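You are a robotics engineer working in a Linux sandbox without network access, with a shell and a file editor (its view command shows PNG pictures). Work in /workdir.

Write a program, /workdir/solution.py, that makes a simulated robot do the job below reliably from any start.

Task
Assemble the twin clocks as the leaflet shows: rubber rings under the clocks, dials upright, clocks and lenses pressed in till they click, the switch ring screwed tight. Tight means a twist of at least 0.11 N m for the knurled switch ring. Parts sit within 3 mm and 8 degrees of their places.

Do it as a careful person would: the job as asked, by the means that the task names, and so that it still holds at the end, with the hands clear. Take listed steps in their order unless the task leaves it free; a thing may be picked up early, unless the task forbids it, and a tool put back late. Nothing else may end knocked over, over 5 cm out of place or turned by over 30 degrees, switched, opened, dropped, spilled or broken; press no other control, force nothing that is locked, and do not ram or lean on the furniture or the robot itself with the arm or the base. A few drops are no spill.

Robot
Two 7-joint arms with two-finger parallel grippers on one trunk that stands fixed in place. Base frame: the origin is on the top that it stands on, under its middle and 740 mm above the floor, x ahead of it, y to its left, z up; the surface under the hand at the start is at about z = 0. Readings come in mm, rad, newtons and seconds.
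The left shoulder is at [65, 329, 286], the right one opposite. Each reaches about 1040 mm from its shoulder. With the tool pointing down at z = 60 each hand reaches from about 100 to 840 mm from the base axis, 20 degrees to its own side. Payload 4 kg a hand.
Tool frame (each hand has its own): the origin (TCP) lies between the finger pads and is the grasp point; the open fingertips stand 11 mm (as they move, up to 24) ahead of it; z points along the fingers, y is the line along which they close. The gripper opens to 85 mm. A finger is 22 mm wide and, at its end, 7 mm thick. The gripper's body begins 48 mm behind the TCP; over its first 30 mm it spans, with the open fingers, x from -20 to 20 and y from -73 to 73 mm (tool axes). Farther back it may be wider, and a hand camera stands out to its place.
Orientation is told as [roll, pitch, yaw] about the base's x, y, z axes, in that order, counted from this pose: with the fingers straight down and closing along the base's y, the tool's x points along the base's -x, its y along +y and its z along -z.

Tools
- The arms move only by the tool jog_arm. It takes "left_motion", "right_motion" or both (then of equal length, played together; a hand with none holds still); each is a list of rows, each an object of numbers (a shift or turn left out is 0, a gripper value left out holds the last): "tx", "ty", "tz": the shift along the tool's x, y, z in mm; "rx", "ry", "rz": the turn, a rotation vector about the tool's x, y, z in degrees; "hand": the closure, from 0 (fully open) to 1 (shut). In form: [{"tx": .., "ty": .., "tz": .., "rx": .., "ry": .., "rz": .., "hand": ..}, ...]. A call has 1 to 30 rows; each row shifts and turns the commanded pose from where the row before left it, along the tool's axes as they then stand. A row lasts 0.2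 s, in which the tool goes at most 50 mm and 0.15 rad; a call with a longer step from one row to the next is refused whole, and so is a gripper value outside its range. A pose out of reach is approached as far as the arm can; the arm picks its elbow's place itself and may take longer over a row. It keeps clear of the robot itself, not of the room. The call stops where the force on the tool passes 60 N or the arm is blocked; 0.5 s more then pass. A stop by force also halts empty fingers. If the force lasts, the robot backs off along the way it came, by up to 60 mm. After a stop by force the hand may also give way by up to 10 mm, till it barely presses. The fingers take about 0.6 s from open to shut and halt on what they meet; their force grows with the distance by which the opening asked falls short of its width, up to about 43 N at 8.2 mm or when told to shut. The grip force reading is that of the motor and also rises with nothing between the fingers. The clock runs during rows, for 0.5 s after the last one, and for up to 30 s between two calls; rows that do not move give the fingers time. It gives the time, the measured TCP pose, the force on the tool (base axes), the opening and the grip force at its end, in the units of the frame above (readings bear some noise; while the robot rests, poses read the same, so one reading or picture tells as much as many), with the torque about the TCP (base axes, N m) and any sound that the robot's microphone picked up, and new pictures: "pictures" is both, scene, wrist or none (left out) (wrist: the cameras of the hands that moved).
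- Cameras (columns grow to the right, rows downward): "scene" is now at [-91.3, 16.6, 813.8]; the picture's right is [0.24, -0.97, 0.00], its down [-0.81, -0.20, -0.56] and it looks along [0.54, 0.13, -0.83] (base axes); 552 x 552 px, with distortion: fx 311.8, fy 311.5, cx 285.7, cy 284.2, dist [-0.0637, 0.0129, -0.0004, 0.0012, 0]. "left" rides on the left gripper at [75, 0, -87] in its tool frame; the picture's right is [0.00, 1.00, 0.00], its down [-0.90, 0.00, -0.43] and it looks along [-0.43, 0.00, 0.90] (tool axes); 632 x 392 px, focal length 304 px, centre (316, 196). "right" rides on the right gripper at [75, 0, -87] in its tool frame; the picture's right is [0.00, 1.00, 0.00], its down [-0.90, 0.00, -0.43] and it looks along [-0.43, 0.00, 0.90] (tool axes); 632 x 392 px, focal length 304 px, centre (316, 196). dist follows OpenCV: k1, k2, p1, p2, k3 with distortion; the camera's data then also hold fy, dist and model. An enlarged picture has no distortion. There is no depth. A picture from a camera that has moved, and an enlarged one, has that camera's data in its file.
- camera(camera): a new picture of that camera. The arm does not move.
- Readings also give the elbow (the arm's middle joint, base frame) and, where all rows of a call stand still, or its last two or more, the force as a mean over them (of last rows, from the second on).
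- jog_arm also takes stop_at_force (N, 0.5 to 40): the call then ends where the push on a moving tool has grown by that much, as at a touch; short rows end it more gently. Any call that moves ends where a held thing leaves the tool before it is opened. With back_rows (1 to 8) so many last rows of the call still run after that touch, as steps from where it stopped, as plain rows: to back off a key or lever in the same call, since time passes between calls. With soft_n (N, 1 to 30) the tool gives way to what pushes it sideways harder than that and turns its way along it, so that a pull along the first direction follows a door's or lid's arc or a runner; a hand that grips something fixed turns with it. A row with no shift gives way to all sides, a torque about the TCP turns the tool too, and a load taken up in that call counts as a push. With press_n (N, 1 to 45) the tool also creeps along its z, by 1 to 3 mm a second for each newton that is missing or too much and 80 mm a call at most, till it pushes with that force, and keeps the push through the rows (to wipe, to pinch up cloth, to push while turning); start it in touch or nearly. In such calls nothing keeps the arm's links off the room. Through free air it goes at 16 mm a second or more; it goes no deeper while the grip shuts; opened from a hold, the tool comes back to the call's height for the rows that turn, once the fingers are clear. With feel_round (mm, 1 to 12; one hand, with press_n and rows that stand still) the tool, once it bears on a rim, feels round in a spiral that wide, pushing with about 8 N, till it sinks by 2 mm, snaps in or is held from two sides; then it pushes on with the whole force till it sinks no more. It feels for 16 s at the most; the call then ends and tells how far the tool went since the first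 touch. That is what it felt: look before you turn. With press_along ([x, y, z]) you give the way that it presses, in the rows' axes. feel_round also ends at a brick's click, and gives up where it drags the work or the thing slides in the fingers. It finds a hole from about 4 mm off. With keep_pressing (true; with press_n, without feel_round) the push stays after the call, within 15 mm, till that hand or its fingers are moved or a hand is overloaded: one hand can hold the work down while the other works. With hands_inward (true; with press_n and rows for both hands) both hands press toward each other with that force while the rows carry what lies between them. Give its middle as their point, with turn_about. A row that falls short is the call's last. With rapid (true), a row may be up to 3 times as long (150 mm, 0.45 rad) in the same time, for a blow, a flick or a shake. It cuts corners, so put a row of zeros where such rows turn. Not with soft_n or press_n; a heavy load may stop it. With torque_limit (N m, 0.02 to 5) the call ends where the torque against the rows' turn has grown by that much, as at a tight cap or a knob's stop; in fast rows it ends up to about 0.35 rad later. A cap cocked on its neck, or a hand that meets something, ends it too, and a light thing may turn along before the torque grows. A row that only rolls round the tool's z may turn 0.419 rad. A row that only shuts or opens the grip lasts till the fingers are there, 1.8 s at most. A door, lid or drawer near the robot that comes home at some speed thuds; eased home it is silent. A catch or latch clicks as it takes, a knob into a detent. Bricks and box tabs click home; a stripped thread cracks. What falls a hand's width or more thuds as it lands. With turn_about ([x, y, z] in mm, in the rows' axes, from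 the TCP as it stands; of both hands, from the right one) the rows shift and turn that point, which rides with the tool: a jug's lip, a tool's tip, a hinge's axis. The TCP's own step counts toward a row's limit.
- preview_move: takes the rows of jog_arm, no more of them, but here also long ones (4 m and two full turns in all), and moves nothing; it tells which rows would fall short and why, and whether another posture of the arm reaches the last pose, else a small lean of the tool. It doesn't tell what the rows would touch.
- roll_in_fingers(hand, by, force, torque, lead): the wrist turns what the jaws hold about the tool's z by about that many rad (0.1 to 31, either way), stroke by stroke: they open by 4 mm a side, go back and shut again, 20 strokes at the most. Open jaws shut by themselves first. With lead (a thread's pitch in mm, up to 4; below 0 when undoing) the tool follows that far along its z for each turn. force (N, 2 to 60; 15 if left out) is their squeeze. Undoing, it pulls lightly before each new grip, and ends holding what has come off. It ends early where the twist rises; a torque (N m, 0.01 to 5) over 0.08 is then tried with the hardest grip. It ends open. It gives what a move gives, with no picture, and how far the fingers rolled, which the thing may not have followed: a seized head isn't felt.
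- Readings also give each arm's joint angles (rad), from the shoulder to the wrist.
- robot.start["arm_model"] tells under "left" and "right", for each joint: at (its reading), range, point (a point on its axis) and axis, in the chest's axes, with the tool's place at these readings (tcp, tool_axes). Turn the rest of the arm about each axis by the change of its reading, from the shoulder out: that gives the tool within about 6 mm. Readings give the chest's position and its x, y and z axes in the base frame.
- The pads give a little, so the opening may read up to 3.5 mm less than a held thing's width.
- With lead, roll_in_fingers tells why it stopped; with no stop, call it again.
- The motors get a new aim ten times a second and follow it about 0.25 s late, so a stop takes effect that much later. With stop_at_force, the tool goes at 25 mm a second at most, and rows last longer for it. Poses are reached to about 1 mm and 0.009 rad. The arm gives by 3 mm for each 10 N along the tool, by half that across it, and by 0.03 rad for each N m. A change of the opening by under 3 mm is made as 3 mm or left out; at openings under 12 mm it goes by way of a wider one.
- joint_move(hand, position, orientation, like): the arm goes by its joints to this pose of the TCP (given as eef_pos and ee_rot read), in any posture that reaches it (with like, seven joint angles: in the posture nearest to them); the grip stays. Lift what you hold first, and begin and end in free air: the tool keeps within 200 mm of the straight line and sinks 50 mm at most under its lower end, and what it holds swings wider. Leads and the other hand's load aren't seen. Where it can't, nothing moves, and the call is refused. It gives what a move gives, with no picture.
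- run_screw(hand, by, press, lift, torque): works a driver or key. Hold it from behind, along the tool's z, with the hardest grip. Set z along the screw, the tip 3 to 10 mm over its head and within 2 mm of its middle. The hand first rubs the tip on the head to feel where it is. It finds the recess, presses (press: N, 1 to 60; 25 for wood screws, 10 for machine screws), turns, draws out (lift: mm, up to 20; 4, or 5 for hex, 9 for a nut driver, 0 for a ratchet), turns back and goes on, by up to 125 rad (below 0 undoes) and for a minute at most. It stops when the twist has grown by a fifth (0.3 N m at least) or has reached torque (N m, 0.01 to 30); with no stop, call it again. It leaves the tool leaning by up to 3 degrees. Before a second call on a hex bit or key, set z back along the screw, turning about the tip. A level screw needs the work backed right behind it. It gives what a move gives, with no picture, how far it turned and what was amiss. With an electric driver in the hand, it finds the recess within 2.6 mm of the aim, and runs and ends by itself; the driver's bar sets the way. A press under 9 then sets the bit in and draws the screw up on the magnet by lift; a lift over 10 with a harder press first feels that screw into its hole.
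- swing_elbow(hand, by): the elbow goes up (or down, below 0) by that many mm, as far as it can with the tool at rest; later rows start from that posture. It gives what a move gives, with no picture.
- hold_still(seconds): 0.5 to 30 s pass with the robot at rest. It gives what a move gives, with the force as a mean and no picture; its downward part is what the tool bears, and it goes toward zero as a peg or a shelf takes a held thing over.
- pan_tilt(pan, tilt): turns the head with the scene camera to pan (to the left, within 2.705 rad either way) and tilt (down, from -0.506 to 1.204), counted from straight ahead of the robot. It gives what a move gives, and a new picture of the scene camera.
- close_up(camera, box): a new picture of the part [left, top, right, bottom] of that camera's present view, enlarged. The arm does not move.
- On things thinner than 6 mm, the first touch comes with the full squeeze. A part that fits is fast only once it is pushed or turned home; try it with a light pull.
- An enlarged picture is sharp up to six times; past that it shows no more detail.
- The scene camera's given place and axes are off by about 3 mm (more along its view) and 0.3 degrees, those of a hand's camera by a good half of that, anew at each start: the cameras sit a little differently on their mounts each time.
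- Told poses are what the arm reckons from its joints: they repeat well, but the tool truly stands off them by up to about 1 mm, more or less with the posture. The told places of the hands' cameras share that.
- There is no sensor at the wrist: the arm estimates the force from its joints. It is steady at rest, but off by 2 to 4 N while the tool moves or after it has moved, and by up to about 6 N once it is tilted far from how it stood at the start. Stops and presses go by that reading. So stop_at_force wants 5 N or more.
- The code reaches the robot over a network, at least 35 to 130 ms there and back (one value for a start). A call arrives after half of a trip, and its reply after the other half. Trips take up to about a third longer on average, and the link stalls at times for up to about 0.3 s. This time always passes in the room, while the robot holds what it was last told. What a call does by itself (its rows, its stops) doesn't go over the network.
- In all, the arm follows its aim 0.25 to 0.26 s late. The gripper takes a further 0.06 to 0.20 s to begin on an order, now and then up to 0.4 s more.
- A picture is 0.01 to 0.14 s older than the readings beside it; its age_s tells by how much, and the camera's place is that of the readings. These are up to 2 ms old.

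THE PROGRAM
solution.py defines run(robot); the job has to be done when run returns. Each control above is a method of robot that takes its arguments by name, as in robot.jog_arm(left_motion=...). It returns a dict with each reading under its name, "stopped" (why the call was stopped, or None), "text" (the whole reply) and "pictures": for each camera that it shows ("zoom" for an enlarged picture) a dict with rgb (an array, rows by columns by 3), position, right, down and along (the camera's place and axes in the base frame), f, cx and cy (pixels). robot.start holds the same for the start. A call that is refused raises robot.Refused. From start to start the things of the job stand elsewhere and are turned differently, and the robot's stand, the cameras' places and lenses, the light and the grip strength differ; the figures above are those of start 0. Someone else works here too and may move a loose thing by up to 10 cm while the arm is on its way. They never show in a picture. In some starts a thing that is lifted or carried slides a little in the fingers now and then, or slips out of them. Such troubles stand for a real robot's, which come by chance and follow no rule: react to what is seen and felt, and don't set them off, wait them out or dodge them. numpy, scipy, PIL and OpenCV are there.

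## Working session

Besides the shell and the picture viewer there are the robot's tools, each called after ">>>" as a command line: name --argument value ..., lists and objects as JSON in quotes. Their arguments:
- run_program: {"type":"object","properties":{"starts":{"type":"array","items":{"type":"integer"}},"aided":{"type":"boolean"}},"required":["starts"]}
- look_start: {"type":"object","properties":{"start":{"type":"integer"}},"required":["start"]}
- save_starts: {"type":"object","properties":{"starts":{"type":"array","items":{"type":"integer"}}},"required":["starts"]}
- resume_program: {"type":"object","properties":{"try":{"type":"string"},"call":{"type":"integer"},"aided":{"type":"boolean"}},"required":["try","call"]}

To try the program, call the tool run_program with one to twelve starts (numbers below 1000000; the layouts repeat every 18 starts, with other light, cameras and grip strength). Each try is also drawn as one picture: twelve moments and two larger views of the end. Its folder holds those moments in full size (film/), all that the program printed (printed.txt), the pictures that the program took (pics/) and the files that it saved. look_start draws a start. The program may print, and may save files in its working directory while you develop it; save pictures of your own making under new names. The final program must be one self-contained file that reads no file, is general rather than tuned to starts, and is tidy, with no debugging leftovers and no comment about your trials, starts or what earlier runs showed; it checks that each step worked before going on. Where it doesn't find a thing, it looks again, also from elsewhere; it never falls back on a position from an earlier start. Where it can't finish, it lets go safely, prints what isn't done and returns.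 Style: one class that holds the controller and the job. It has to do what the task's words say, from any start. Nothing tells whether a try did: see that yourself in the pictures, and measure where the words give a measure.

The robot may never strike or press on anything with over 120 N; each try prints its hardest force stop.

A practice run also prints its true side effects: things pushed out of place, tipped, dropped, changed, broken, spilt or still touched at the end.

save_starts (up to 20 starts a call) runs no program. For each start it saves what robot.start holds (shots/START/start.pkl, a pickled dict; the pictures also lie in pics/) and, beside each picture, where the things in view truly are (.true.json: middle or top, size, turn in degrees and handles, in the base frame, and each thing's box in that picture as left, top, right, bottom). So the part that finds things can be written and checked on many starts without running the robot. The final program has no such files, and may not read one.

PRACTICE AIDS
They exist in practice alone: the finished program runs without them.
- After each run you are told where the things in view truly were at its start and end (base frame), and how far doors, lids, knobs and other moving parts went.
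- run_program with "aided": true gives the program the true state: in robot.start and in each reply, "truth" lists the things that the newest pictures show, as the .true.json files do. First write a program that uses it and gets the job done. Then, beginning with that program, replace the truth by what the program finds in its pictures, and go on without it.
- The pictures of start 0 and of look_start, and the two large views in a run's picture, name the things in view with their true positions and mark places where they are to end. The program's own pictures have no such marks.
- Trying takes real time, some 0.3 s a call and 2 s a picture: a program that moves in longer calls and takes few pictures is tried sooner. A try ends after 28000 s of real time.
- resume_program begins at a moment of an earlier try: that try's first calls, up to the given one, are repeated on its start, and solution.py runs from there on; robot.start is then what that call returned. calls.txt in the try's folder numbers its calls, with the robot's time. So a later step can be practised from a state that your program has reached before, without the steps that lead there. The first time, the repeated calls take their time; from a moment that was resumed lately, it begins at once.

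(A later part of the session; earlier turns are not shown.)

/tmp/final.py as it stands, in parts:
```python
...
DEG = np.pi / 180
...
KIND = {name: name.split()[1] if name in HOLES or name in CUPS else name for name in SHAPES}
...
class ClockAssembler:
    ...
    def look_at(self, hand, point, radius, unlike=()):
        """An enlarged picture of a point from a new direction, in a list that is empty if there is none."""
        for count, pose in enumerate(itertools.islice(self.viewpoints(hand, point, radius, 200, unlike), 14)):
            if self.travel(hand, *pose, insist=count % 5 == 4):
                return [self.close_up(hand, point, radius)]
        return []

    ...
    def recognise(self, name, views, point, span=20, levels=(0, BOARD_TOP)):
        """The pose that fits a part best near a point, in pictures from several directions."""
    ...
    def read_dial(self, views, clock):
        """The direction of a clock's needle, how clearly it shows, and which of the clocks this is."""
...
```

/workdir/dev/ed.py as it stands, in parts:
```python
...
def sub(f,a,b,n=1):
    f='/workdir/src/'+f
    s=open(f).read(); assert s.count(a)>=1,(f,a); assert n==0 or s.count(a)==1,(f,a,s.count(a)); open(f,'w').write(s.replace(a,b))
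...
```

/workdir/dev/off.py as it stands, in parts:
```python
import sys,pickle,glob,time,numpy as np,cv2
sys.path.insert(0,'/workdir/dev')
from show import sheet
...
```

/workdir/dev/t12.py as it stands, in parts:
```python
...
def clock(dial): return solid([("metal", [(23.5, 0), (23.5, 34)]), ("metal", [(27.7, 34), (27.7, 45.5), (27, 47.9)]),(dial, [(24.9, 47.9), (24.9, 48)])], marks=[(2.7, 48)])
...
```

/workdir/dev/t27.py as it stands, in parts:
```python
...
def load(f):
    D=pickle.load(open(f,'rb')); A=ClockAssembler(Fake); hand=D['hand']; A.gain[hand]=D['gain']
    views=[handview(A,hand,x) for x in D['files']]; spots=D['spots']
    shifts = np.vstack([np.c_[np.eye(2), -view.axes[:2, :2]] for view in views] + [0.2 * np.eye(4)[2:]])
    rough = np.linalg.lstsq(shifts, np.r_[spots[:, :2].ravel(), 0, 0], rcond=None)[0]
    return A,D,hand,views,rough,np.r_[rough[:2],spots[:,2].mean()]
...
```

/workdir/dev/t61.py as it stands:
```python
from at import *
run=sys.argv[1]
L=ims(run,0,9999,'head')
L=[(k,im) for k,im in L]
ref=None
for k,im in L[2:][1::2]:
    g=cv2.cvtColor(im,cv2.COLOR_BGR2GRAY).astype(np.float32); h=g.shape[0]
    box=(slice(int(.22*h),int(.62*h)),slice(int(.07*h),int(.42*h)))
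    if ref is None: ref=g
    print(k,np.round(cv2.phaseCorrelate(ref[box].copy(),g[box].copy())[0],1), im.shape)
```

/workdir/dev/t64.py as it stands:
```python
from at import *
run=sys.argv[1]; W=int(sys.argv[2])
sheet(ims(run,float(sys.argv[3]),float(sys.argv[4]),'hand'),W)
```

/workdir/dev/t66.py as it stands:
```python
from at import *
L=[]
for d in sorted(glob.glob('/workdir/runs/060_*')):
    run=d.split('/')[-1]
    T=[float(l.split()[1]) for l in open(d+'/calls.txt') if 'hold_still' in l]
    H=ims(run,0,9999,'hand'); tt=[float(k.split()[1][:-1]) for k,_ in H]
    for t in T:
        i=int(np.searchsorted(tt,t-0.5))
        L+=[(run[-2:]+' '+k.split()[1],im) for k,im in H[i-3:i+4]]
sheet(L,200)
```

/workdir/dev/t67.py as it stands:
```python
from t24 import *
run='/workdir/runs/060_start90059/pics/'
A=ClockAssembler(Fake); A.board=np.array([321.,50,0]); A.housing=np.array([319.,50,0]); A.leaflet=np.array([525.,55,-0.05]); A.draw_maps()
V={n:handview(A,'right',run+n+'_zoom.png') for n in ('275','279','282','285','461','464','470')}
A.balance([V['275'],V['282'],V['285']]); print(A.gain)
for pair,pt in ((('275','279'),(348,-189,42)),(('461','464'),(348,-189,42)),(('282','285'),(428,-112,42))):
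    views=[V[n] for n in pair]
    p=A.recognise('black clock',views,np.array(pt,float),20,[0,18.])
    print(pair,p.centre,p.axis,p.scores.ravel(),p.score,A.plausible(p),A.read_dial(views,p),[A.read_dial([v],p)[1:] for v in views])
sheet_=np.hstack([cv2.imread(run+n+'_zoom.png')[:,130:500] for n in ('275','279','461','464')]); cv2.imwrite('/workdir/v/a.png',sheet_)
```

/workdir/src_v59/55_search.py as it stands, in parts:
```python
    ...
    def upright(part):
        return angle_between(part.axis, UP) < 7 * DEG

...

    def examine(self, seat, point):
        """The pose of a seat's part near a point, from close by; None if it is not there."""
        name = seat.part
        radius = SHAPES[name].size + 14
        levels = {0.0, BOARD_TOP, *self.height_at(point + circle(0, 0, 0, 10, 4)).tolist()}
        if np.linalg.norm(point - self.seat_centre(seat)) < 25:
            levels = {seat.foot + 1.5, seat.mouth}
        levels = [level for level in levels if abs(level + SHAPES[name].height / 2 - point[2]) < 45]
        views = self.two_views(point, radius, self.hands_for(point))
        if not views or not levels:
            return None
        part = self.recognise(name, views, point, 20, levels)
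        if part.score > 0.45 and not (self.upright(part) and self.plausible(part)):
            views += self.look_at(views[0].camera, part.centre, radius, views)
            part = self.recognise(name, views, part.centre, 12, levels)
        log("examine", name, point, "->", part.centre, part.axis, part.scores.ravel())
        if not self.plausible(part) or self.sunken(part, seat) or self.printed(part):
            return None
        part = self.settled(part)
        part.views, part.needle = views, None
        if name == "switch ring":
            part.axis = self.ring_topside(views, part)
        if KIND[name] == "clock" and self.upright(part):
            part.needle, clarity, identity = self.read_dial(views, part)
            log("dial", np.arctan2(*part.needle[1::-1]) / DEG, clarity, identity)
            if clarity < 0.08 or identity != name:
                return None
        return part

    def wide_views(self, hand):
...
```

View /workdir/v/a.png

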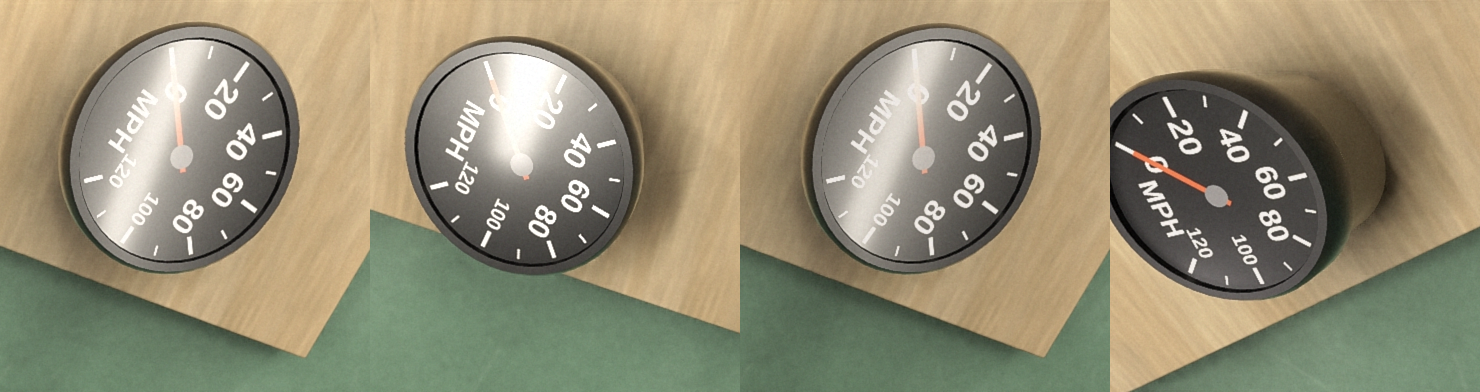

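```bash
cd /workdir; cat > /tmp/e.py <<'EOF'
import sys
sys.path.insert(0,'/workdir/dev')
from ed import sub
sub('55_search.py','''        if KIND[name] == "clock" and self.upright(part):
            part.needle, clarity, identity = self.read_dial(views, part)
            log("dial", np.arctan2(*part.needle[1::-1]) / DEG, clarity, identity)
            if clarity < 0.08 or identity != name:
                return None
        return part
''','''        if KIND[name] == "clock" and self.upright(part) and not self.known_by_dial(part, radius):
            return None
        return part
''')
sub('55_search.py','''    def examine(self, seat, point):''','''    def known_by_dial(self, clock, radius):
        """Reads a dial, from further sides while glare hides its needle; tells whether this is the right clock."""
        clock.needle, clarity, identity = self.read_dial(clock.views, clock)
        for _ in range(2):
            if clarity < 0.15:
                clock.views += self.look_at(clock.views[0].camera, clock.centre, radius, clock.views)
                clock.needle, clarity, identity = self.read_dial(clock.views, clock)
        return clarity >= 0.08 and identity == clock.name

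    def examine(self, seat, point):''')
EOF
python /tmp/e.py; python final.py; cp solution.py final_v61.py; rm -rf src_v61; cp -r src src_v61; diff final_v59.py solution.py; cd dev; cat >> t67.py <<'EOF'
p=A.recognise('black clock',[V['275'],V['279']],np.array([348,-189,42.]),20,[0,18.]); p.views=[V['275'],V['279']]
A.look_at=lambda *a:[V['464']]
print(A.known_by_dial(p,50),len(p.views),p.needle,p.name)
EOF
python t67.py | tail -1
```

```text
2059 lines; long: []
debug left: []
attrs never read: set()
1204a1205,1213
>     def known_by_dial(self, clock, radius):
>         """Reads a dial, from further sides while glare hides its needle; tells whether this is the right clock."""
>         clock.needle, clarity, identity = self.read_dial(clock.views, clock)
>         for _ in range(2):
>             if clarity < 0.15:
>                 clock.views += self.look_at(clock.views[0].camera, clock.centre, radius, clock.views)
>                 clock.needle, clarity, identity = self.read_dial(clock.views, clock)
>         return clarity >= 0.08 and identity == clock.name
> 
1226,1229c1235,1236
<         if KIND[name] == "clock" and self.upright(part):
<             part.needle, clarity, identity = self.read_dial(views, part)
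<             if clarity < 0.08 or identity != name:
<                 return None
---
>         if KIND[name] == "clock" and self.upright(part) and not self.known_by_dial(part, radius):
>             return None
True 3 [-0.55  0.84  0.  ] black clock
```

>>> run_program --starts '[90059,90064,90065,90066,90067,90068,90069,90070,90071,90072,90073,90074]'

```text
start 90059: the program ran to its end; ended at 474 s after 309 calls; force stops 0; side effects: none; picture: runs/061_start90059/film.png
truly, at the start (base frame, mm): clock housing middle [319.0, 50.0, 59.0], turned -90.0 degrees; rubber mounting ring middle [381.0, 292.0, 24.0], turned -78.0 degrees; rubber mounting ring middle [361.0, 193.0, 24.0], turned -90.0 degrees; green lamp lens middle [216.0, 229.0, 30.0], turned 87.0 degrees; orange lamp lens middle [289.0, 195.0, 30.0], turned -173.0 degrees; blue lamp lens middle [261.0, 285.0, 30.0], turned -90.0 degrees; black speedometer middle [348.0, -189.0, 42.0], turned -102.0 degrees; white rev counter middle [428.0, -112.0, 42.0], turned -13.0 degrees; knurled switch ring middle [266.0, -130.0, 23.0], turned -90.0 degrees; clocks leaflet middle [589.0, 55.0, 133.0], turned -93.0 degrees; clock parts board middle [321.0, 50.0, 13.0], turned -90.0 degrees; yellow duster middle [359.0, -493.0, 22.0], its own corners [[418.0, -470.0, 5.0], [465.0, -534.0, 17.0], [309.0, -435.0, 43.0], [354.0, -403.0, 1.0]], 20% lying open
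truly, at the end (base frame, mm): clock housing middle [319.0, 50.0, 59.0], turned -90.0 degrees; rubber mounting ring middle [369.0, 0.0, 100.0], turned -169.0 degrees; rubber mounting ring middle [369.0, 101.0, 100.0], turned -61.0 degrees; green lamp lens middle [303.0, 86.0, 79.0], turned -4.0 degrees; orange lamp lens middle [303.0, 50.0, 79.0], turned 96.0 degrees; blue lamp lens middle [303.0, 14.0, 79.0], turned -90.0 degrees; black speedometer middle [369.0, 100.0, 95.0], turned -89.0 degrees; white rev counter middle [369.0, 0.0, 95.0], turned -90.0 degrees; knurled switch ring middle [252.0, 50.0, 91.0], turned -61.0 degrees; yellow duster middle [359.0, -493.0, 22.0], its own corners [[418.0, -470.0, 5.0], [465.0, -534.0, 17.0], [309.0, -435.0, 43.0], [354.0, -403.0, 1.0]], 20% lying open; water tub middle [516.0, 550.0, 28.0], turned -90.0 degrees
The twin clocks are assembled.

start 90064: the program ran to its end; ended at 620 s after 410 calls; force stops 0; side effects: none; picture: runs/061_start90064/film.png
truly, at the start (base frame, mm): clock housing middle [269.0, 0.0, 59.0], turned -90.0 degrees; rubber mounting ring middle [335.0, 246.0, 24.0], turned -84.0 degrees; rubber mounting ring middle [370.0, 154.0, 24.0], turned -42.0 degrees; green lamp lens middle [211.0, 190.0, 30.0], turned -90.0 degrees; orange lamp lens middle [253.0, 185.0, 30.0], turned -151.0 degrees; blue lamp lens middle [139.0, 237.0, 12.0], turned 73.0 degrees; black speedometer middle [316.0, -225.0, 42.0], turned -70.0 degrees; white rev counter middle [316.0, -145.0, 42.0], turned -115.0 degrees; knurled switch ring middle [216.0, -180.0, 23.0], turned -90.0 degrees; clocks leaflet middle [531.0, 28.0, 133.0], turned -92.0 degrees; clock parts board middle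 [271.0, 0.0, 13.0], turned -90.0 degrees; water tub middle [466.0, 500.0, 28.0], turned -90.0 degrees
truly, at the end (base frame, mm): clock housing middle [269.0, 0.0, 59.0], turned -90.0 degrees; rubber mounting ring middle [320.0, 50.0, 100.0], turned -54.0 degrees; rubber mounting ring middle [319.0, -49.0, 100.0], turned -42.0 degrees; green lamp lens middle [253.0, 36.0, 79.0], turned 177.0 degrees; orange lamp lens middle [253.0, 0.0, 79.0], turned 120.0 degrees; blue lamp lens middle [253.0, -36.0, 79.0], turned 16.0 degrees; black speedometer middle [319.0, 50.0, 95.0], turned -90.0 degrees; white rev counter middle [319.0, -50.0, 95.0], turned -90.0 degrees; knurled switch ring middle [202.0, 0.0, 91.0], turned -60.0 degrees; yellow duster middle [309.0, -543.0, 22.0], its own corners [[368.0, -520.0, 5.0], [415.0, -584.0, 17.0], [259.0, -485.0, 43.0], [304.0, -453.0, 1.0]], 20% lying open; water tub middle [466.0, 500.0, 28.0], turned -90.0 degrees
The twin clocks are assembled.

start 90065: the program ran to its end; ended at 556 s after 410 calls; force stops 0; side effects: none; picture: runs/061_start90065/film.png
truly, at the start (base frame, mm): clock housing middle [319.0, 150.0, 59.0], turned -90.0 degrees; rubber mounting ring middle [361.0, 385.0, 24.0], turned -90.0 degrees; rubber mounting ring middle [438.0, 362.0, 20.0], turned -172.0 degrees; green lamp lens middle [291.0, 356.0, 30.0], turned 75.0 degrees; orange lamp lens middle [298.0, 299.0, 30.0], turned -62.0 degrees; blue lamp lens middle [149.0, 353.0, 9.0], turned 99.0 degrees; black speedometer middle [379.0, -97.0, 42.0], turned -84.0 degrees; white rev counter middle [366.0, 5.0, 42.0], turned -115.0 degrees; knurled switch ring middle [266.0, -30.0, 23.0], turned -90.0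 degrees; clocks leaflet middle [569.0, 42.0, 133.0], turned -88.0 degrees; clock parts board middle [321.0, 150.0, 13.0], turned -90.0 degrees
truly, at the end (base frame, mm): clock housing middle [316.0, 147.0, 59.0], turned -89.0 degrees; rubber mounting ring middle [366.0, 197.0, 100.0], turned -89.0 degrees; rubber mounting ring middle [367.0, 97.0, 100.0], turned -111.0 degrees; green lamp lens middle [300.0, 183.0, 79.0], turned 74.0 degrees; orange lamp lens middle [300.0, 147.0, 79.0], turned -152.0 degrees; blue lamp lens middle [301.0, 111.0, 79.0], turned 42.0 degrees; black speedometer middle [366.0, 197.0, 95.0], turned -89.0 degrees; white rev counter middle [367.0, 97.0, 95.0], turned -90.0 degrees; knurled switch ring middle [249.0, 146.0, 91.0], turned -118.0 degrees; yellow duster middle [359.0, -393.0, 22.0], its own corners [[418.0, -370.0, 5.0], [465.0, -434.0, 17.0], [309.0, -335.0, 43.0], [354.0, -303.0, 1.0]], 20% lying open; water tub middle [516.0, 650.0, 28.0], turned -90.0 degrees; clock parts board middle [321.0, 150.0, 13.0], turned -90.0 degrees
The twin clocks are assembled.

start 90066: the program ran to its end; ended at 668 s after 429 calls; force stops 0; side effects: none; picture: runs/061_start90066/film.png
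truly, at the start (base frame, mm): clock housing middle [269.0, 50.0, 59.0], turned -90.0 degrees; rubber mounting ring middle [311.0, 285.0, 24.0], turned -90.0 degrees; rubber mounting ring middle [357.0, 198.0, 24.0], turned -106.0 degrees; green lamp lens middle [253.0, 232.0, 30.0], turned -125.0 degrees; orange lamp lens middle [41.0, 271.0, 9.0], turned -124.0 degrees; blue lamp lens middle [131.0, 284.0, 12.0], turned 42.0 degrees; black speedometer middle [271.0, -198.0, 42.0], turned -69.0 degrees; white rev counter middle [316.0, -95.0, 42.0], turned -115.0 degrees; knurled switch ring middle [216.0, -130.0, 23.0], turned -90.0 degrees; clocks leaflet middle [546.0, 43.0, 133.0], turned -85.0 degrees; water tub middle [466.0, 550.0, 28.0], turned -90.0 degrees; clock parts board middle [271.0, 50.0, 13.0], turned -90.0 degrees; yellow duster middle [309.0, -493.0, 22.0], its own corners [[368.0, -470.0, 5.0], [415.0, -534.0, 17.0], [259.0, -435.0, 43.0], [304.0, -403.0, 1.0]], 20% lying open
truly, at the end (base frame, mm): clock housing middle [269.0, 50.0, 59.0], turned -90.0 degrees; rubber mounting ring middle [319.0, 100.0, 100.0], turned -121.0 degrees; rubber mounting ring middle [319.0, 0.0, 100.0], turned -107.0 degrees; green lamp lens middle [253.0, 86.0, 79.0], turned 98.0 degrees; orange lamp lens middle [253.0, 50.0, 79.0], turned 121.0 degrees; blue lamp lens middle [253.0, 14.0, 79.0], turned 23.0 degrees; black speedometer middle [319.0, 100.0, 95.0], turned -90.0 degrees; white rev counter middle [319.0, 0.0, 95.0], turned -90.0 degrees; knurled switch ring middle [202.0, 51.0, 91.0], turned -90.0 degrees; yellow duster middle [309.0, -493.0, 22.0], its own corners [[368.0, -470.0, 5.0], [415.0, -534.0, 17.0], [259.0, -435.0, 43.0], [304.0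, -403.0, 1.0]], 20% lying open; water tub middle [466.0, 550.0, 28.0], turned -90.0 degrees
The twin clocks are assembled.

start 90067: the program ran to its end; ended at 501 s after 335 calls; force stops 0; side effects: none; picture: runs/061_start90067/film.png
truly, at the start (base frame, mm): clock housing middle [319.0, 50.0, 59.0], turned -90.0 degrees; rubber mounting ring middle [361.0, 285.0, 24.0], turned -90.0 degrees; rubber mounting ring middle [441.0, 258.0, 19.0], turned 97.0 degrees; green lamp lens middle [298.0, 252.0, 30.0], turned 151.0 degrees; orange lamp lens middle [215.0, 241.0, 30.0], turned 46.0 degrees; blue lamp lens middle [261.0, 285.0, 30.0], turned -90.0 degrees; black speedometer middle [312.0, -199.0, 42.0], turned -129.0 degrees; white rev counter middle [366.0, -95.0, 42.0], turned -115.0 degrees; knurled switch ring middle [266.0, -130.0, 23.0], turned -90.0 degrees; water tub middle [516.0, 550.0, 28.0], turned -90.0 degrees; clocks leaflet middle [598.0, 73.0, 133.0], turned -91.0 degrees; clock parts board middle [321.0, 50.0, 13.0], turned -90.0 degrees
truly, at the end (base frame, mm): clock housing middle [319.0, 50.0, 59.0], turned -90.0 degrees; rubber mounting ring middle [370.0, 100.0, 100.0], turned -89.0 degrees; rubber mounting ring middle [369.0, 0.0, 100.0], turned 99.0 degrees; green lamp lens middle [303.0, 86.0, 79.0], turned 63.0 degrees; orange lamp lens middle [303.0, 50.0, 79.0], turned -44.0 degrees; blue lamp lens middle [303.0, 14.0, 79.0], turned -90.0 degrees; black speedometer middle [369.0, 100.0, 95.0], turned -90.0 degrees; white rev counter middle [369.0, 0.0, 95.0], turned -90.0 degrees; knurled switch ring middle [252.0, 50.0, 91.0], turned -63.0 degrees; yellow duster middle [359.0, -493.0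, 22.0], its own corners [[418.0, -470.0, 5.0], [465.0, -534.0, 17.0], [309.0, -435.0, 43.0], [354.0, -403.0, 1.0]], 20% lying open; water tub middle [516.0, 550.0, 28.0], turned -90.0 degrees
The twin clocks are assembled.

start 90068: the program ran to its end; ended at 508 s after 349 calls; force stops 0; side effects: none; picture: runs/061_start90068/film.png
truly, at the start (base frame, mm): clock housing middle [269.0, 50.0, 59.0], turned -90.0 degrees; rubber mounting ring middle [278.0, 297.0, 24.0], turned -8.0 degrees; rubber mounting ring middle [311.0, 193.0, 24.0], turned -90.0 degrees; green lamp lens middle [169.0, 211.0, 30.0], turned 70.0 degrees; orange lamp lens middle [211.0, 195.0, 30.0], turned -90.0 degrees; blue lamp lens middle [187.0, 291.0, 30.0], turned 26.0 degrees; black speedometer middle [316.0, -175.0, 42.0], turned -70.0 degrees; white rev counter middle [316.0, -95.0, 42.0], turned -115.0 degrees; knurled switch ring middle [216.0, -130.0, 23.0], turned -90.0 degrees; clocks leaflet middle [527.0, -56.0, 133.0], turned -82.0 degrees; water tub middle [466.0, 550.0, 28.0], turned -90.0 degrees; clock parts board middle [271.0, 50.0, 13.0], turned -90.0 degrees
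truly, at the end (base frame, mm): clock housing middle [269.0, 50.0, 59.0], turned -90.0 degrees; rubber mounting ring middle [319.0, 101.0, 100.0], turned -8.0 degrees; rubber mounting ring middle [319.0, 1.0, 100.0], turned -89.0 degrees; green lamp lens middle [253.0, 86.0, 79.0], turned -65.0 degrees; orange lamp lens middle [253.0, 50.0, 79.0], turned 167.0 degrees; blue lamp lens middle [253.0, 14.0, 79.0], turned 26.0 degrees; black speedometer middle [319.0, 100.0, 95.0], turned -92.0 degrees; white rev counter middle [319.0, 0.0, 95.0], turned -90.0 degrees; knurled switch ring middle [202.0, 50.0, 91.0], turned -60.0 degrees; yellow duster middle [309.0, -493.0, 22.0], its own corners [[368.0, -470.0, 5.0], [415.0, -534.0, 17.0], [259.0, -435.0, 43.0], [304.0, -403.0, 1.0]], 20% lying open; water tub middle [466.0, 550.0, 28.0], turned -90.0 degrees
The twin clocks are assembled.

start 90069: the program ran to its end; ended at 762 s after 540 calls; force stops 0; side effects: none; picture: runs/061_start90069/film.png
truly, at the start (base frame, mm): clock housing middle [319.0, 50.0, 59.0], turned -90.0 degrees; rubber mounting ring middle [341.0, 299.0, 24.0], turned 155.0 degrees; rubber mounting ring middle [386.0, 210.0, 24.0], turned -5.0 degrees; green lamp lens middle [301.0, 219.0, 30.0], turned 8.0 degrees; orange lamp lens middle [149.0, 230.0, 12.0], turned -140.0 degrees; blue lamp lens middle [261.0, 285.0, 30.0], turned -90.0 degrees; black speedometer middle [387.0, -201.0, 42.0], turned -178.0 degrees; white rev counter middle [463.0, -102.0, 26.0], turned -105.0 degrees; knurled switch ring middle [266.0, -130.0, 23.0], turned -90.0 degrees; clocks leaflet middle [586.0, 142.0, 133.0], turned -91.0 degrees; clock parts board middle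 [321.0, 50.0, 13.0], turned -90.0 degrees; yellow duster middle [359.0, -493.0, 22.0], its own corners [[418.0, -470.0, 5.0], [465.0, -534.0, 17.0], [309.0, -435.0, 43.0], [354.0, -403.0, 1.0]], 20% lying open
truly, at the end (base frame, mm): clock housing middle [319.0, 51.0, 59.0], turned -90.0 degrees; rubber mounting ring middle [369.0, 101.0, 100.0], turned 157.0 degrees; rubber mounting ring middle [369.0, 0.0, 100.0], turned -64.0 degrees; green lamp lens middle [302.0, 87.0, 79.0], turned -127.0 degrees; orange lamp lens middle [303.0, 51.0, 79.0], turned 26.0 degrees; blue lamp lens middle [303.0, 15.0, 79.0], turned -119.0 degrees; black speedometer middle [368.0, 101.0, 95.0], turned -90.0 degrees; white rev counter middle [369.0, 1.0, 95.0], turned -89.0 degrees; knurled switch ring middle [252.0, 51.0, 91.0], turned -63.0 degrees; yellow duster middle [359.0, -493.0, 22.0], its own corners [[418.0, -470.0, 5.0], [465.0, -534.0, 17.0], [309.0, -435.0, 43.0], [354.0, -403.0, 1.0]], 20% lying open; water tub middle [516.0, 550.0, 28.0], turned -90.0 degrees
The twin clocks are assembled.

start 90070: the program ran to its end; ended at 479 s after 312 calls; force stops 0; side effects: none; picture: runs/061_start90070/film.png
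truly, at the start (base frame, mm): clock housing middle [319.0, 50.0, 59.0], turned -90.0 degrees; rubber mounting ring middle [422.0, 280.0, 24.0], turned 111.0 degrees; rubber mounting ring middle [361.0, 193.0, 24.0], turned -90.0 degrees; green lamp lens middle [261.0, 240.0, 30.0], turned -90.0 degrees; orange lamp lens middle [261.0, 195.0, 30.0], turned -90.0 degrees; blue lamp lens middle [200.0, 250.0, 12.0], turned -90.0 degrees; black speedometer middle [366.0, -175.0, 42.0], turned -70.0 degrees; white rev counter middle [366.0, -95.0, 42.0], turned -115.0 degrees; knurled switch ring middle [266.0, -130.0, 23.0], turned -90.0 degrees; clocks leaflet middle [586.0, 97.0, 133.0], turned -89.0 degrees; clock parts board middle [321.0, 50.0, 13.0], turned -90.0 degrees; yellow duster middle [359.0, -493.0, 22.0], its own corners [[418.0, -470.0, 5.0], [465.0, -534.0, 17.0], [309.0, -435.0, 43.0], [354.0, -403.0, 1.0]], 20% lying open
truly, at the end (base frame, mm): clock housing middle [319.0, 51.0, 59.0], turned -90.0 degrees; rubber mounting ring middle [369.0, 0.0, 100.0], turned 22.0 degrees; rubber mounting ring middle [370.0, 101.0, 100.0], turned -61.0 degrees; green lamp lens middle [303.0, 87.0, 79.0], turned 179.0 degrees; orange lamp lens middle [303.0, 51.0, 79.0], turned -179.0 degrees; blue lamp lens middle [303.0, 15.0, 79.0], turned -90.0 degrees; black speedometer middle [369.0, 100.0, 95.0], turned -90.0 degrees; white rev counter middle [369.0, 0.0, 95.0], turned -90.0 degrees; knurled switch ring middle [252.0, 51.0, 91.0], turned -91.0 degrees; yellow duster middle [359.0, -493.0, 22.0], its own corners [[418.0, -470.0, 5.0], [465.0, -534.0, 17.0], [309.0, -435.0, 43.0], [354.0, -403.0, 1.0]], 20% lying open; water tub middle [516.0,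 550.0, 28.0], turned -90.0 degrees
The twin clocks are assembled.

start 90071: the program ran to its end; ended at 553 s after 438 calls; force stops 0; side effects: none; picture: runs/061_start90071/film.png
truly, at the start (base frame, mm): clock housing middle [315.0, 134.0, 59.0], turned -87.0 degrees; rubber mounting ring middle [346.0, 371.0, 24.0], turned -87.0 degrees; rubber mounting ring middle [425.0, 293.0, 21.0], turned 24.0 degrees; green lamp lens middle [275.0, 323.0, 30.0], turned -140.0 degrees; orange lamp lens middle [291.0, 278.0, 30.0], turned -177.0 degrees; blue lamp lens middle [164.0, 381.0, 12.0], turned -97.0 degrees; black speedometer middle [373.0, -88.0, 42.0], turned -67.0 degrees; white rev counter middle [369.0, -9.0, 42.0], turned -112.0 degrees; knurled switch ring middle [271.0, -48.0, 23.0], turned -87.0 degrees; clock parts board middle [317.0, 134.0, 13.0], turned -87.0 degrees; clocks leaflet middle [580.0, 194.0, 133.0], turned -89.0 degrees
truly, at the end (base frame, mm): clock housing middle [315.0, 134.0, 59.0], turned -87.0 degrees; rubber mounting ring middle [363.0, 187.0, 100.0], turned -88.0 degrees; rubber mounting ring middle [367.0, 86.0, 100.0], turned 19.0 degrees; green lamp lens middle [298.0, 169.0, 79.0], turned 151.0 degrees; orange lamp lens middle [299.0, 133.0, 79.0], turned 93.0 degrees; blue lamp lens middle [301.0, 97.0, 79.0], turned 17.0 degrees; black speedometer middle [363.0, 187.0, 95.0], turned -88.0 degrees; white rev counter middle [368.0, 87.0, 95.0], turned -87.0 degrees; knurled switch ring middle [248.0, 131.0, 91.0], turned -89.0 degrees; yellow duster middle [359.0, -393.0, 22.0], its own corners [[418.0, -370.0, 5.0], [465.0, -434.0, 17.0], [309.0, -335.0, 43.0], [354.0, -303.0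, 1.0]], 20% lying open; water tub middle [516.0, 650.0, 28.0], turned -90.0 degrees; clocks leaflet middle [580.0, 194.0, 133.0], turned -89.0 degrees
The twin clocks are assembled.

start 90072: the program ran to its end; ended at 582 s after 419 calls; force stops 0; side effects: none; picture: runs/061_start90072/film.png
truly, at the start (base frame, mm): clock housing middle [319.0, 150.0, 59.0], turned -90.0 degrees; rubber mounting ring middle [411.0, 402.0, 24.0], turned 107.0 degrees; rubber mounting ring middle [361.0, 293.0, 24.0], turned -90.0 degrees; green lamp lens middle [261.0, 340.0, 30.0], turned -90.0 degrees; orange lamp lens middle [326.0, 361.0, 30.0], turned 124.0 degrees; black speedometer middle [345.0, -94.0, 42.0], turned -141.0 degrees; white rev counter middle [366.0, 5.0, 42.0], turned -115.0 degrees; knurled switch ring middle [266.0, -30.0, 23.0], turned -90.0 degrees; clock parts board middle [321.0, 150.0, 13.0], turned -90.0 degrees; clocks leaflet middle [580.0, 183.0, 133.0], turned -88.0 degrees; water tub middle [516.0, 650.0, 28.0], turned -90.0 degrees
truly, at the end (base frame, mm): clock housing middle [319.0, 150.0, 59.0], turned -90.0 degrees; rubber mounting ring middle [369.0, 200.0, 100.0], turned 105.0 degrees; rubber mounting ring middle [369.0, 100.0, 100.0], turned -151.0 degrees; green lamp lens middle [303.0, 186.0, 79.0], turned -151.0 degrees; orange lamp lens middle [303.0, 150.0, 79.0], turned -144.0 degrees; blue lamp lens middle [303.0, 114.0, 79.0], turned -103.0 degrees; black speedometer middle [369.0, 200.0, 95.0], turned -90.0 degrees; white rev counter middle [369.0, 100.0, 95.0], turned -90.0 degrees; knurled switch ring middle [252.0, 150.0, 91.0], turned -119.0 degrees; yellow duster middle [359.0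, -393.0, 22.0], its own corners [[418.0, -370.0, 5.0], [465.0, -434.0, 17.0], [309.0, -335.0, 43.0], [354.0, -303.0, 1.0]], 20% lying open; water tub middle [516.0, 650.0, 28.0], turned -90.0 degrees; clock parts board middle [321.0, 150.0, 13.0], turned -90.0 degrees; clocks leaflet middle [580.0, 183.0, 133.0], turned -88.0 degrees
The twin clocks are assembled.

start 90073: the program ran to its end; ended at 475 s after 311 calls; force stops 0; side effects: none; picture: runs/061_start90073/film.png
truly, at the start (base frame, mm): clock housing middle [319.0, 50.0, 59.0], turned -90.0 degrees; rubber mounting ring middle [317.0, 300.0, 24.0], turned -7.0 degrees; rubber mounting ring middle [405.0, 210.0, 24.0], turned 53.0 degrees; green lamp lens middle [261.0, 240.0, 30.0], turned -90.0 degrees; orange lamp lens middle [330.0, 212.0, 30.0], turned 90.0 degrees; blue lamp lens middle [175.0, 286.0, 12.0], turned -112.0 degrees; black speedometer middle [371.0, -194.0, 42.0], turned 28.0 degrees; white rev counter middle [366.0, -95.0, 42.0], turned -115.0 degrees; knurled switch ring middle [266.0, -130.0, 23.0], turned -90.0 degrees; clocks leaflet middle [592.0, 95.0, 133.0], turned -91.0 degrees; clock parts board middle [321.0, 50.0, 13.0], turned -90.0 degrees
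truly, at the end (base frame, mm): clock housing middle [319.0, 50.0, 59.0], turned -90.0 degrees; rubber mounting ring middle [369.0, 101.0, 100.0], turned -35.0 degrees; rubber mounting ring middle [369.0, 0.0, 100.0], turned -37.0 degrees; green lamp lens middle [303.0, 86.0, 79.0], turned 136.0 degrees; orange lamp lens middle [303.0, 50.0, 79.0], turned -1.0 degrees; blue lamp lens middle [303.0, 14.0, 79.0], turned -112.0 degrees; black speedometer middle [369.0, 100.0, 95.0], turned -90.0 degrees; white rev counter middle [369.0, 0.0, 95.0], turned -89.0 degrees; knurled switch ring middle [252.0, 50.0, 91.0], turned -61.0 degrees; yellow duster middle [359.0, -493.0, 22.0], its own corners [[418.0, -470.0, 5.0], [465.0, -534.0, 17.0], [309.0, -435.0, 43.0], [354.0, -403.0, 1.0]], 20% lying open; water tub middle [516.0, 550.0, 28.0], turned -90.0 degrees
The twin clocks are assembled.

start 90074: the program ran to its end; ended at 558 s after 370 calls; force stops 0; side effects: none; picture: runs/061_start90074/film.png
truly, at the start (base frame, mm): clock housing middle [319.0, 50.0, 59.0], turned -90.0 degrees; rubber mounting ring middle [361.0, 285.0, 24.0], turned -90.0 degrees; rubber mounting ring middle [361.0, 193.0, 24.0], turned -90.0 degrees; green lamp lens middle [195.0, 220.0, 9.0], turned 99.0 degrees; orange lamp lens middle [193.0, 191.0, 9.0], turned -89.0 degrees; blue lamp lens middle [261.0, 285.0, 30.0], turned -90.0 degrees; black speedometer middle [410.0, -200.0, 42.0], turned 141.0 degrees; white rev counter middle [415.0, -94.0, 42.0], turned 116.0 degrees; knurled switch ring middle [266.0, -130.0, 23.0], turned -90.0 degrees; clocks leaflet middle [598.0, 56.0, 133.0], turned -95.0 degrees; clock parts board middle [321.0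, 50.0, 13.0], turned -90.0 degrees; yellow duster middle [359.0, -493.0, 22.0], its own corners [[418.0, -470.0, 5.0], [465.0, -534.0, 17.0], [309.0, -435.0, 43.0], [354.0, -403.0, 1.0]], 20% lying open
truly, at the end (base frame, mm): clock housing middle [319.0, 50.0, 59.0], turned -90.0 degrees; rubber mounting ring middle [369.0, 100.0, 100.0], turned -89.0 degrees; rubber mounting ring middle [369.0, 0.0, 100.0], turned -89.0 degrees; green lamp lens middle [303.0, 86.0, 79.0], turned 169.0 degrees; orange lamp lens middle [303.0, 50.0, 79.0], turned -32.0 degrees; blue lamp lens middle [303.0, 14.0, 79.0], turned -91.0 degrees; black speedometer middle [369.0, 100.0, 95.0], turned -89.0 degrees; white rev counter middle [369.0, 0.0, 95.0], turned -90.0 degrees; knurled switch ring middle [252.0, 50.0, 91.0], turned -63.0 degrees; yellow duster middle [359.0, -493.0, 22.0], its own corners [[418.0, -470.0, 5.0], [465.0, -534.0, 17.0], [309.0, -435.0, 43.0], [354.0, -403.0, 1.0]], 20% lying open; water tub middle [516.0, 550.0, 28.0], turned -90.0 degrees
The twin clocks are assembled.
```

```bash
cd /workdir; cmp solution.py final_v61.py && echo same; for d in runs/061_*; do echo $d $(grep hold_still $d/calls.txt | awk '{print $2}') "| rolls" $(grep -c roll_in $d/calls.txt); done; cd dev; python t61.py 061_start90065; sed -i 's/060_\*/061_*/' t66.py; python t66.py; cp ../v/a.png ../v/b.png; python t64.py 061_start90065 140 36 999
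```

```text
same
runs/061_start90059 | rolls 2
runs/061_start90064 | rolls 2
runs/061_start90065 | rolls 2
runs/061_start90066 | rolls 2
runs/061_start90067 412.8 | rolls 2
runs/061_start90068 424.1 | rolls 2
runs/061_start90069 | rolls 2
runs/061_start90070 | rolls 2
runs/061_start90071 | rolls 2
runs/061_start90072 | rolls 2
runs/061_start90073 | rolls 2
runs/061_start90074 | rolls 2
037 42s [0.  0.5] (552, 552, 3)
039 42s [1.4 3.7] (552, 552, 3)
071 78s [1.4 3.7] (552, 552, 3)
112 115s [1.5 3.7] (552, 552, 3)
127 134s [4.9 6.7] (552, 552, 3)
165 173s [4.8 6.7] (552, 552, 3)
206 223s [4.8 6.7] (552, 552, 3)
249 260s [4.9 6.7] (552, 552, 3)
289 393s [5.  6.8] (552, 552, 3)
324 425s [5.1 6.7] (552, 552, 3)
379 469s [5.2 6.7] (552, 552, 3)
416 512s [5.  6.7] (552, 552, 3)
(248, 1400, 3)
(602, 1400, 3)
```

View /workdir/v/a.png

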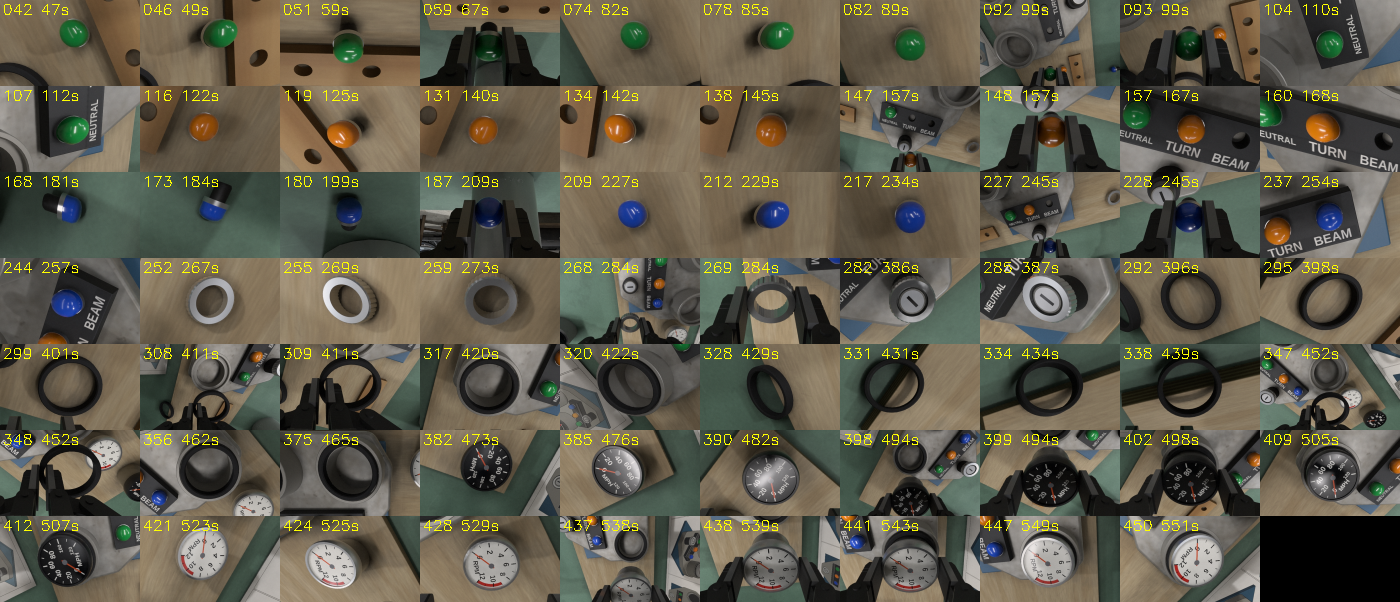

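View /workdir/v/b.png

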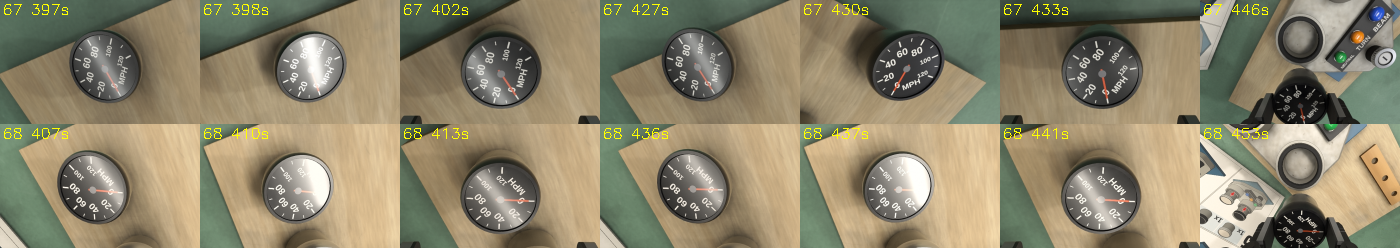

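```bash
cd /workdir/dev; awk '$2>108 && $2<146' ../runs/061_start90065/calls.txt | awk '{print $1,$2,$4}' | tr '\n' ';'; echo; ls ../runs/061_start90065/film; python - <<'EOF'
import json,numpy as np,cv2
np.set_printoptions(precision=2,suppress=True)
for n in (104,107,116,119,131,134,138):
    d=json.load(open(f'/workdir/runs/061_start90065/pics/{n:03d}_zoom.json'))
    a,dn,r,p=(np.array(d[k]) for k in('along','down','right','position'))
    z=0.903*a-0.43*dn; x=-0.43*a-0.903*dn
    print(n,'tcp',p-75*x+87*z,'z',z,'x',x,'cam',p)
ims=[cv2.imread(f'/workdir/runs/061_start90065/pics/{n:03d}_zoom.png') for n in (111,126)]
cv2.imwrite('/workdir/v/a.png',np.hstack(ims))
EOF
```

```text
84 109.2 jog_arm;85 109.3 preview_move;86 110.0 jog_arm;87 110.1 close_up;88 110.2 preview_move;89 112.1 jog_arm;90 112.2 close_up;91 112.2 preview_move;92 115.4 jog_arm;93 115.4 close_up;94 115.5 close_up;95 117.8 preview_move;96 122.0 jog_arm;97 122.1 close_up;98 122.2 preview_move;99 124.9 jog_arm;100 125.0 close_up;101 128.2 jog_arm;102 128.2 preview_move;103 129.3 jog_arm;104 129.4 preview_move;105 134.6 jog_arm;106 134.7 close_up;107 134.7 close_up;108 136.7 preview_move;109 140.9 jog_arm;110 140.9 close_up;111 141.0 preview_move;112 142.2 jog_arm;113 142.3 close_up;114 143.9 preview_move;115 145.8 jog_arm;116 145.8 close_up;
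00_0s.png
01_20s.png
02_49s.png
03_71s.png
04_96s.png
05_122s.png
06_154s.png
07_195s.png
08_245s.png
09_338s.png
10_453s.png
11_556s.png
104 tcp [292.41 204.67 183.34] z [ 0. -0. -1.] x [-0.26 -0.97  0.  ] cam [272.6 132.5 270.5]
107 tcp [416.68 203.01 159.76] z [ 0.    0.01 -1.  ] x [-0.26 -0.97 -0.01] cam [397.1 129.9 246.2]
116 tcp [265.99 230.05 136.28] z [-0. -0. -1.] x [-0.34  0.94 -0.  ] cam [240.2 300.6 223.2]
119 tcp [381.43 232.33 115.67] z [ 0.  0. -1.] x [0.42 0.91 0.  ] cam [412.5 300.2 203. ]
131 tcp [265.11 232.14 138.05] z [-0. -0. -1.] x [-0.34  0.94 -0.  ] cam [240.  302.9 225. ]
134 tcp [383.15 262.38 135.84] z [-0.    0.01 -1.  ] x [-0.34  0.94  0.01] cam [357.8 332.3 223.4]
138 tcp [297.61 298.96 125.54] z [ 0.01  0.   -1.  ] x [-0.29  0.96  0.  ] cam [275.6 370.6 212.6]
```

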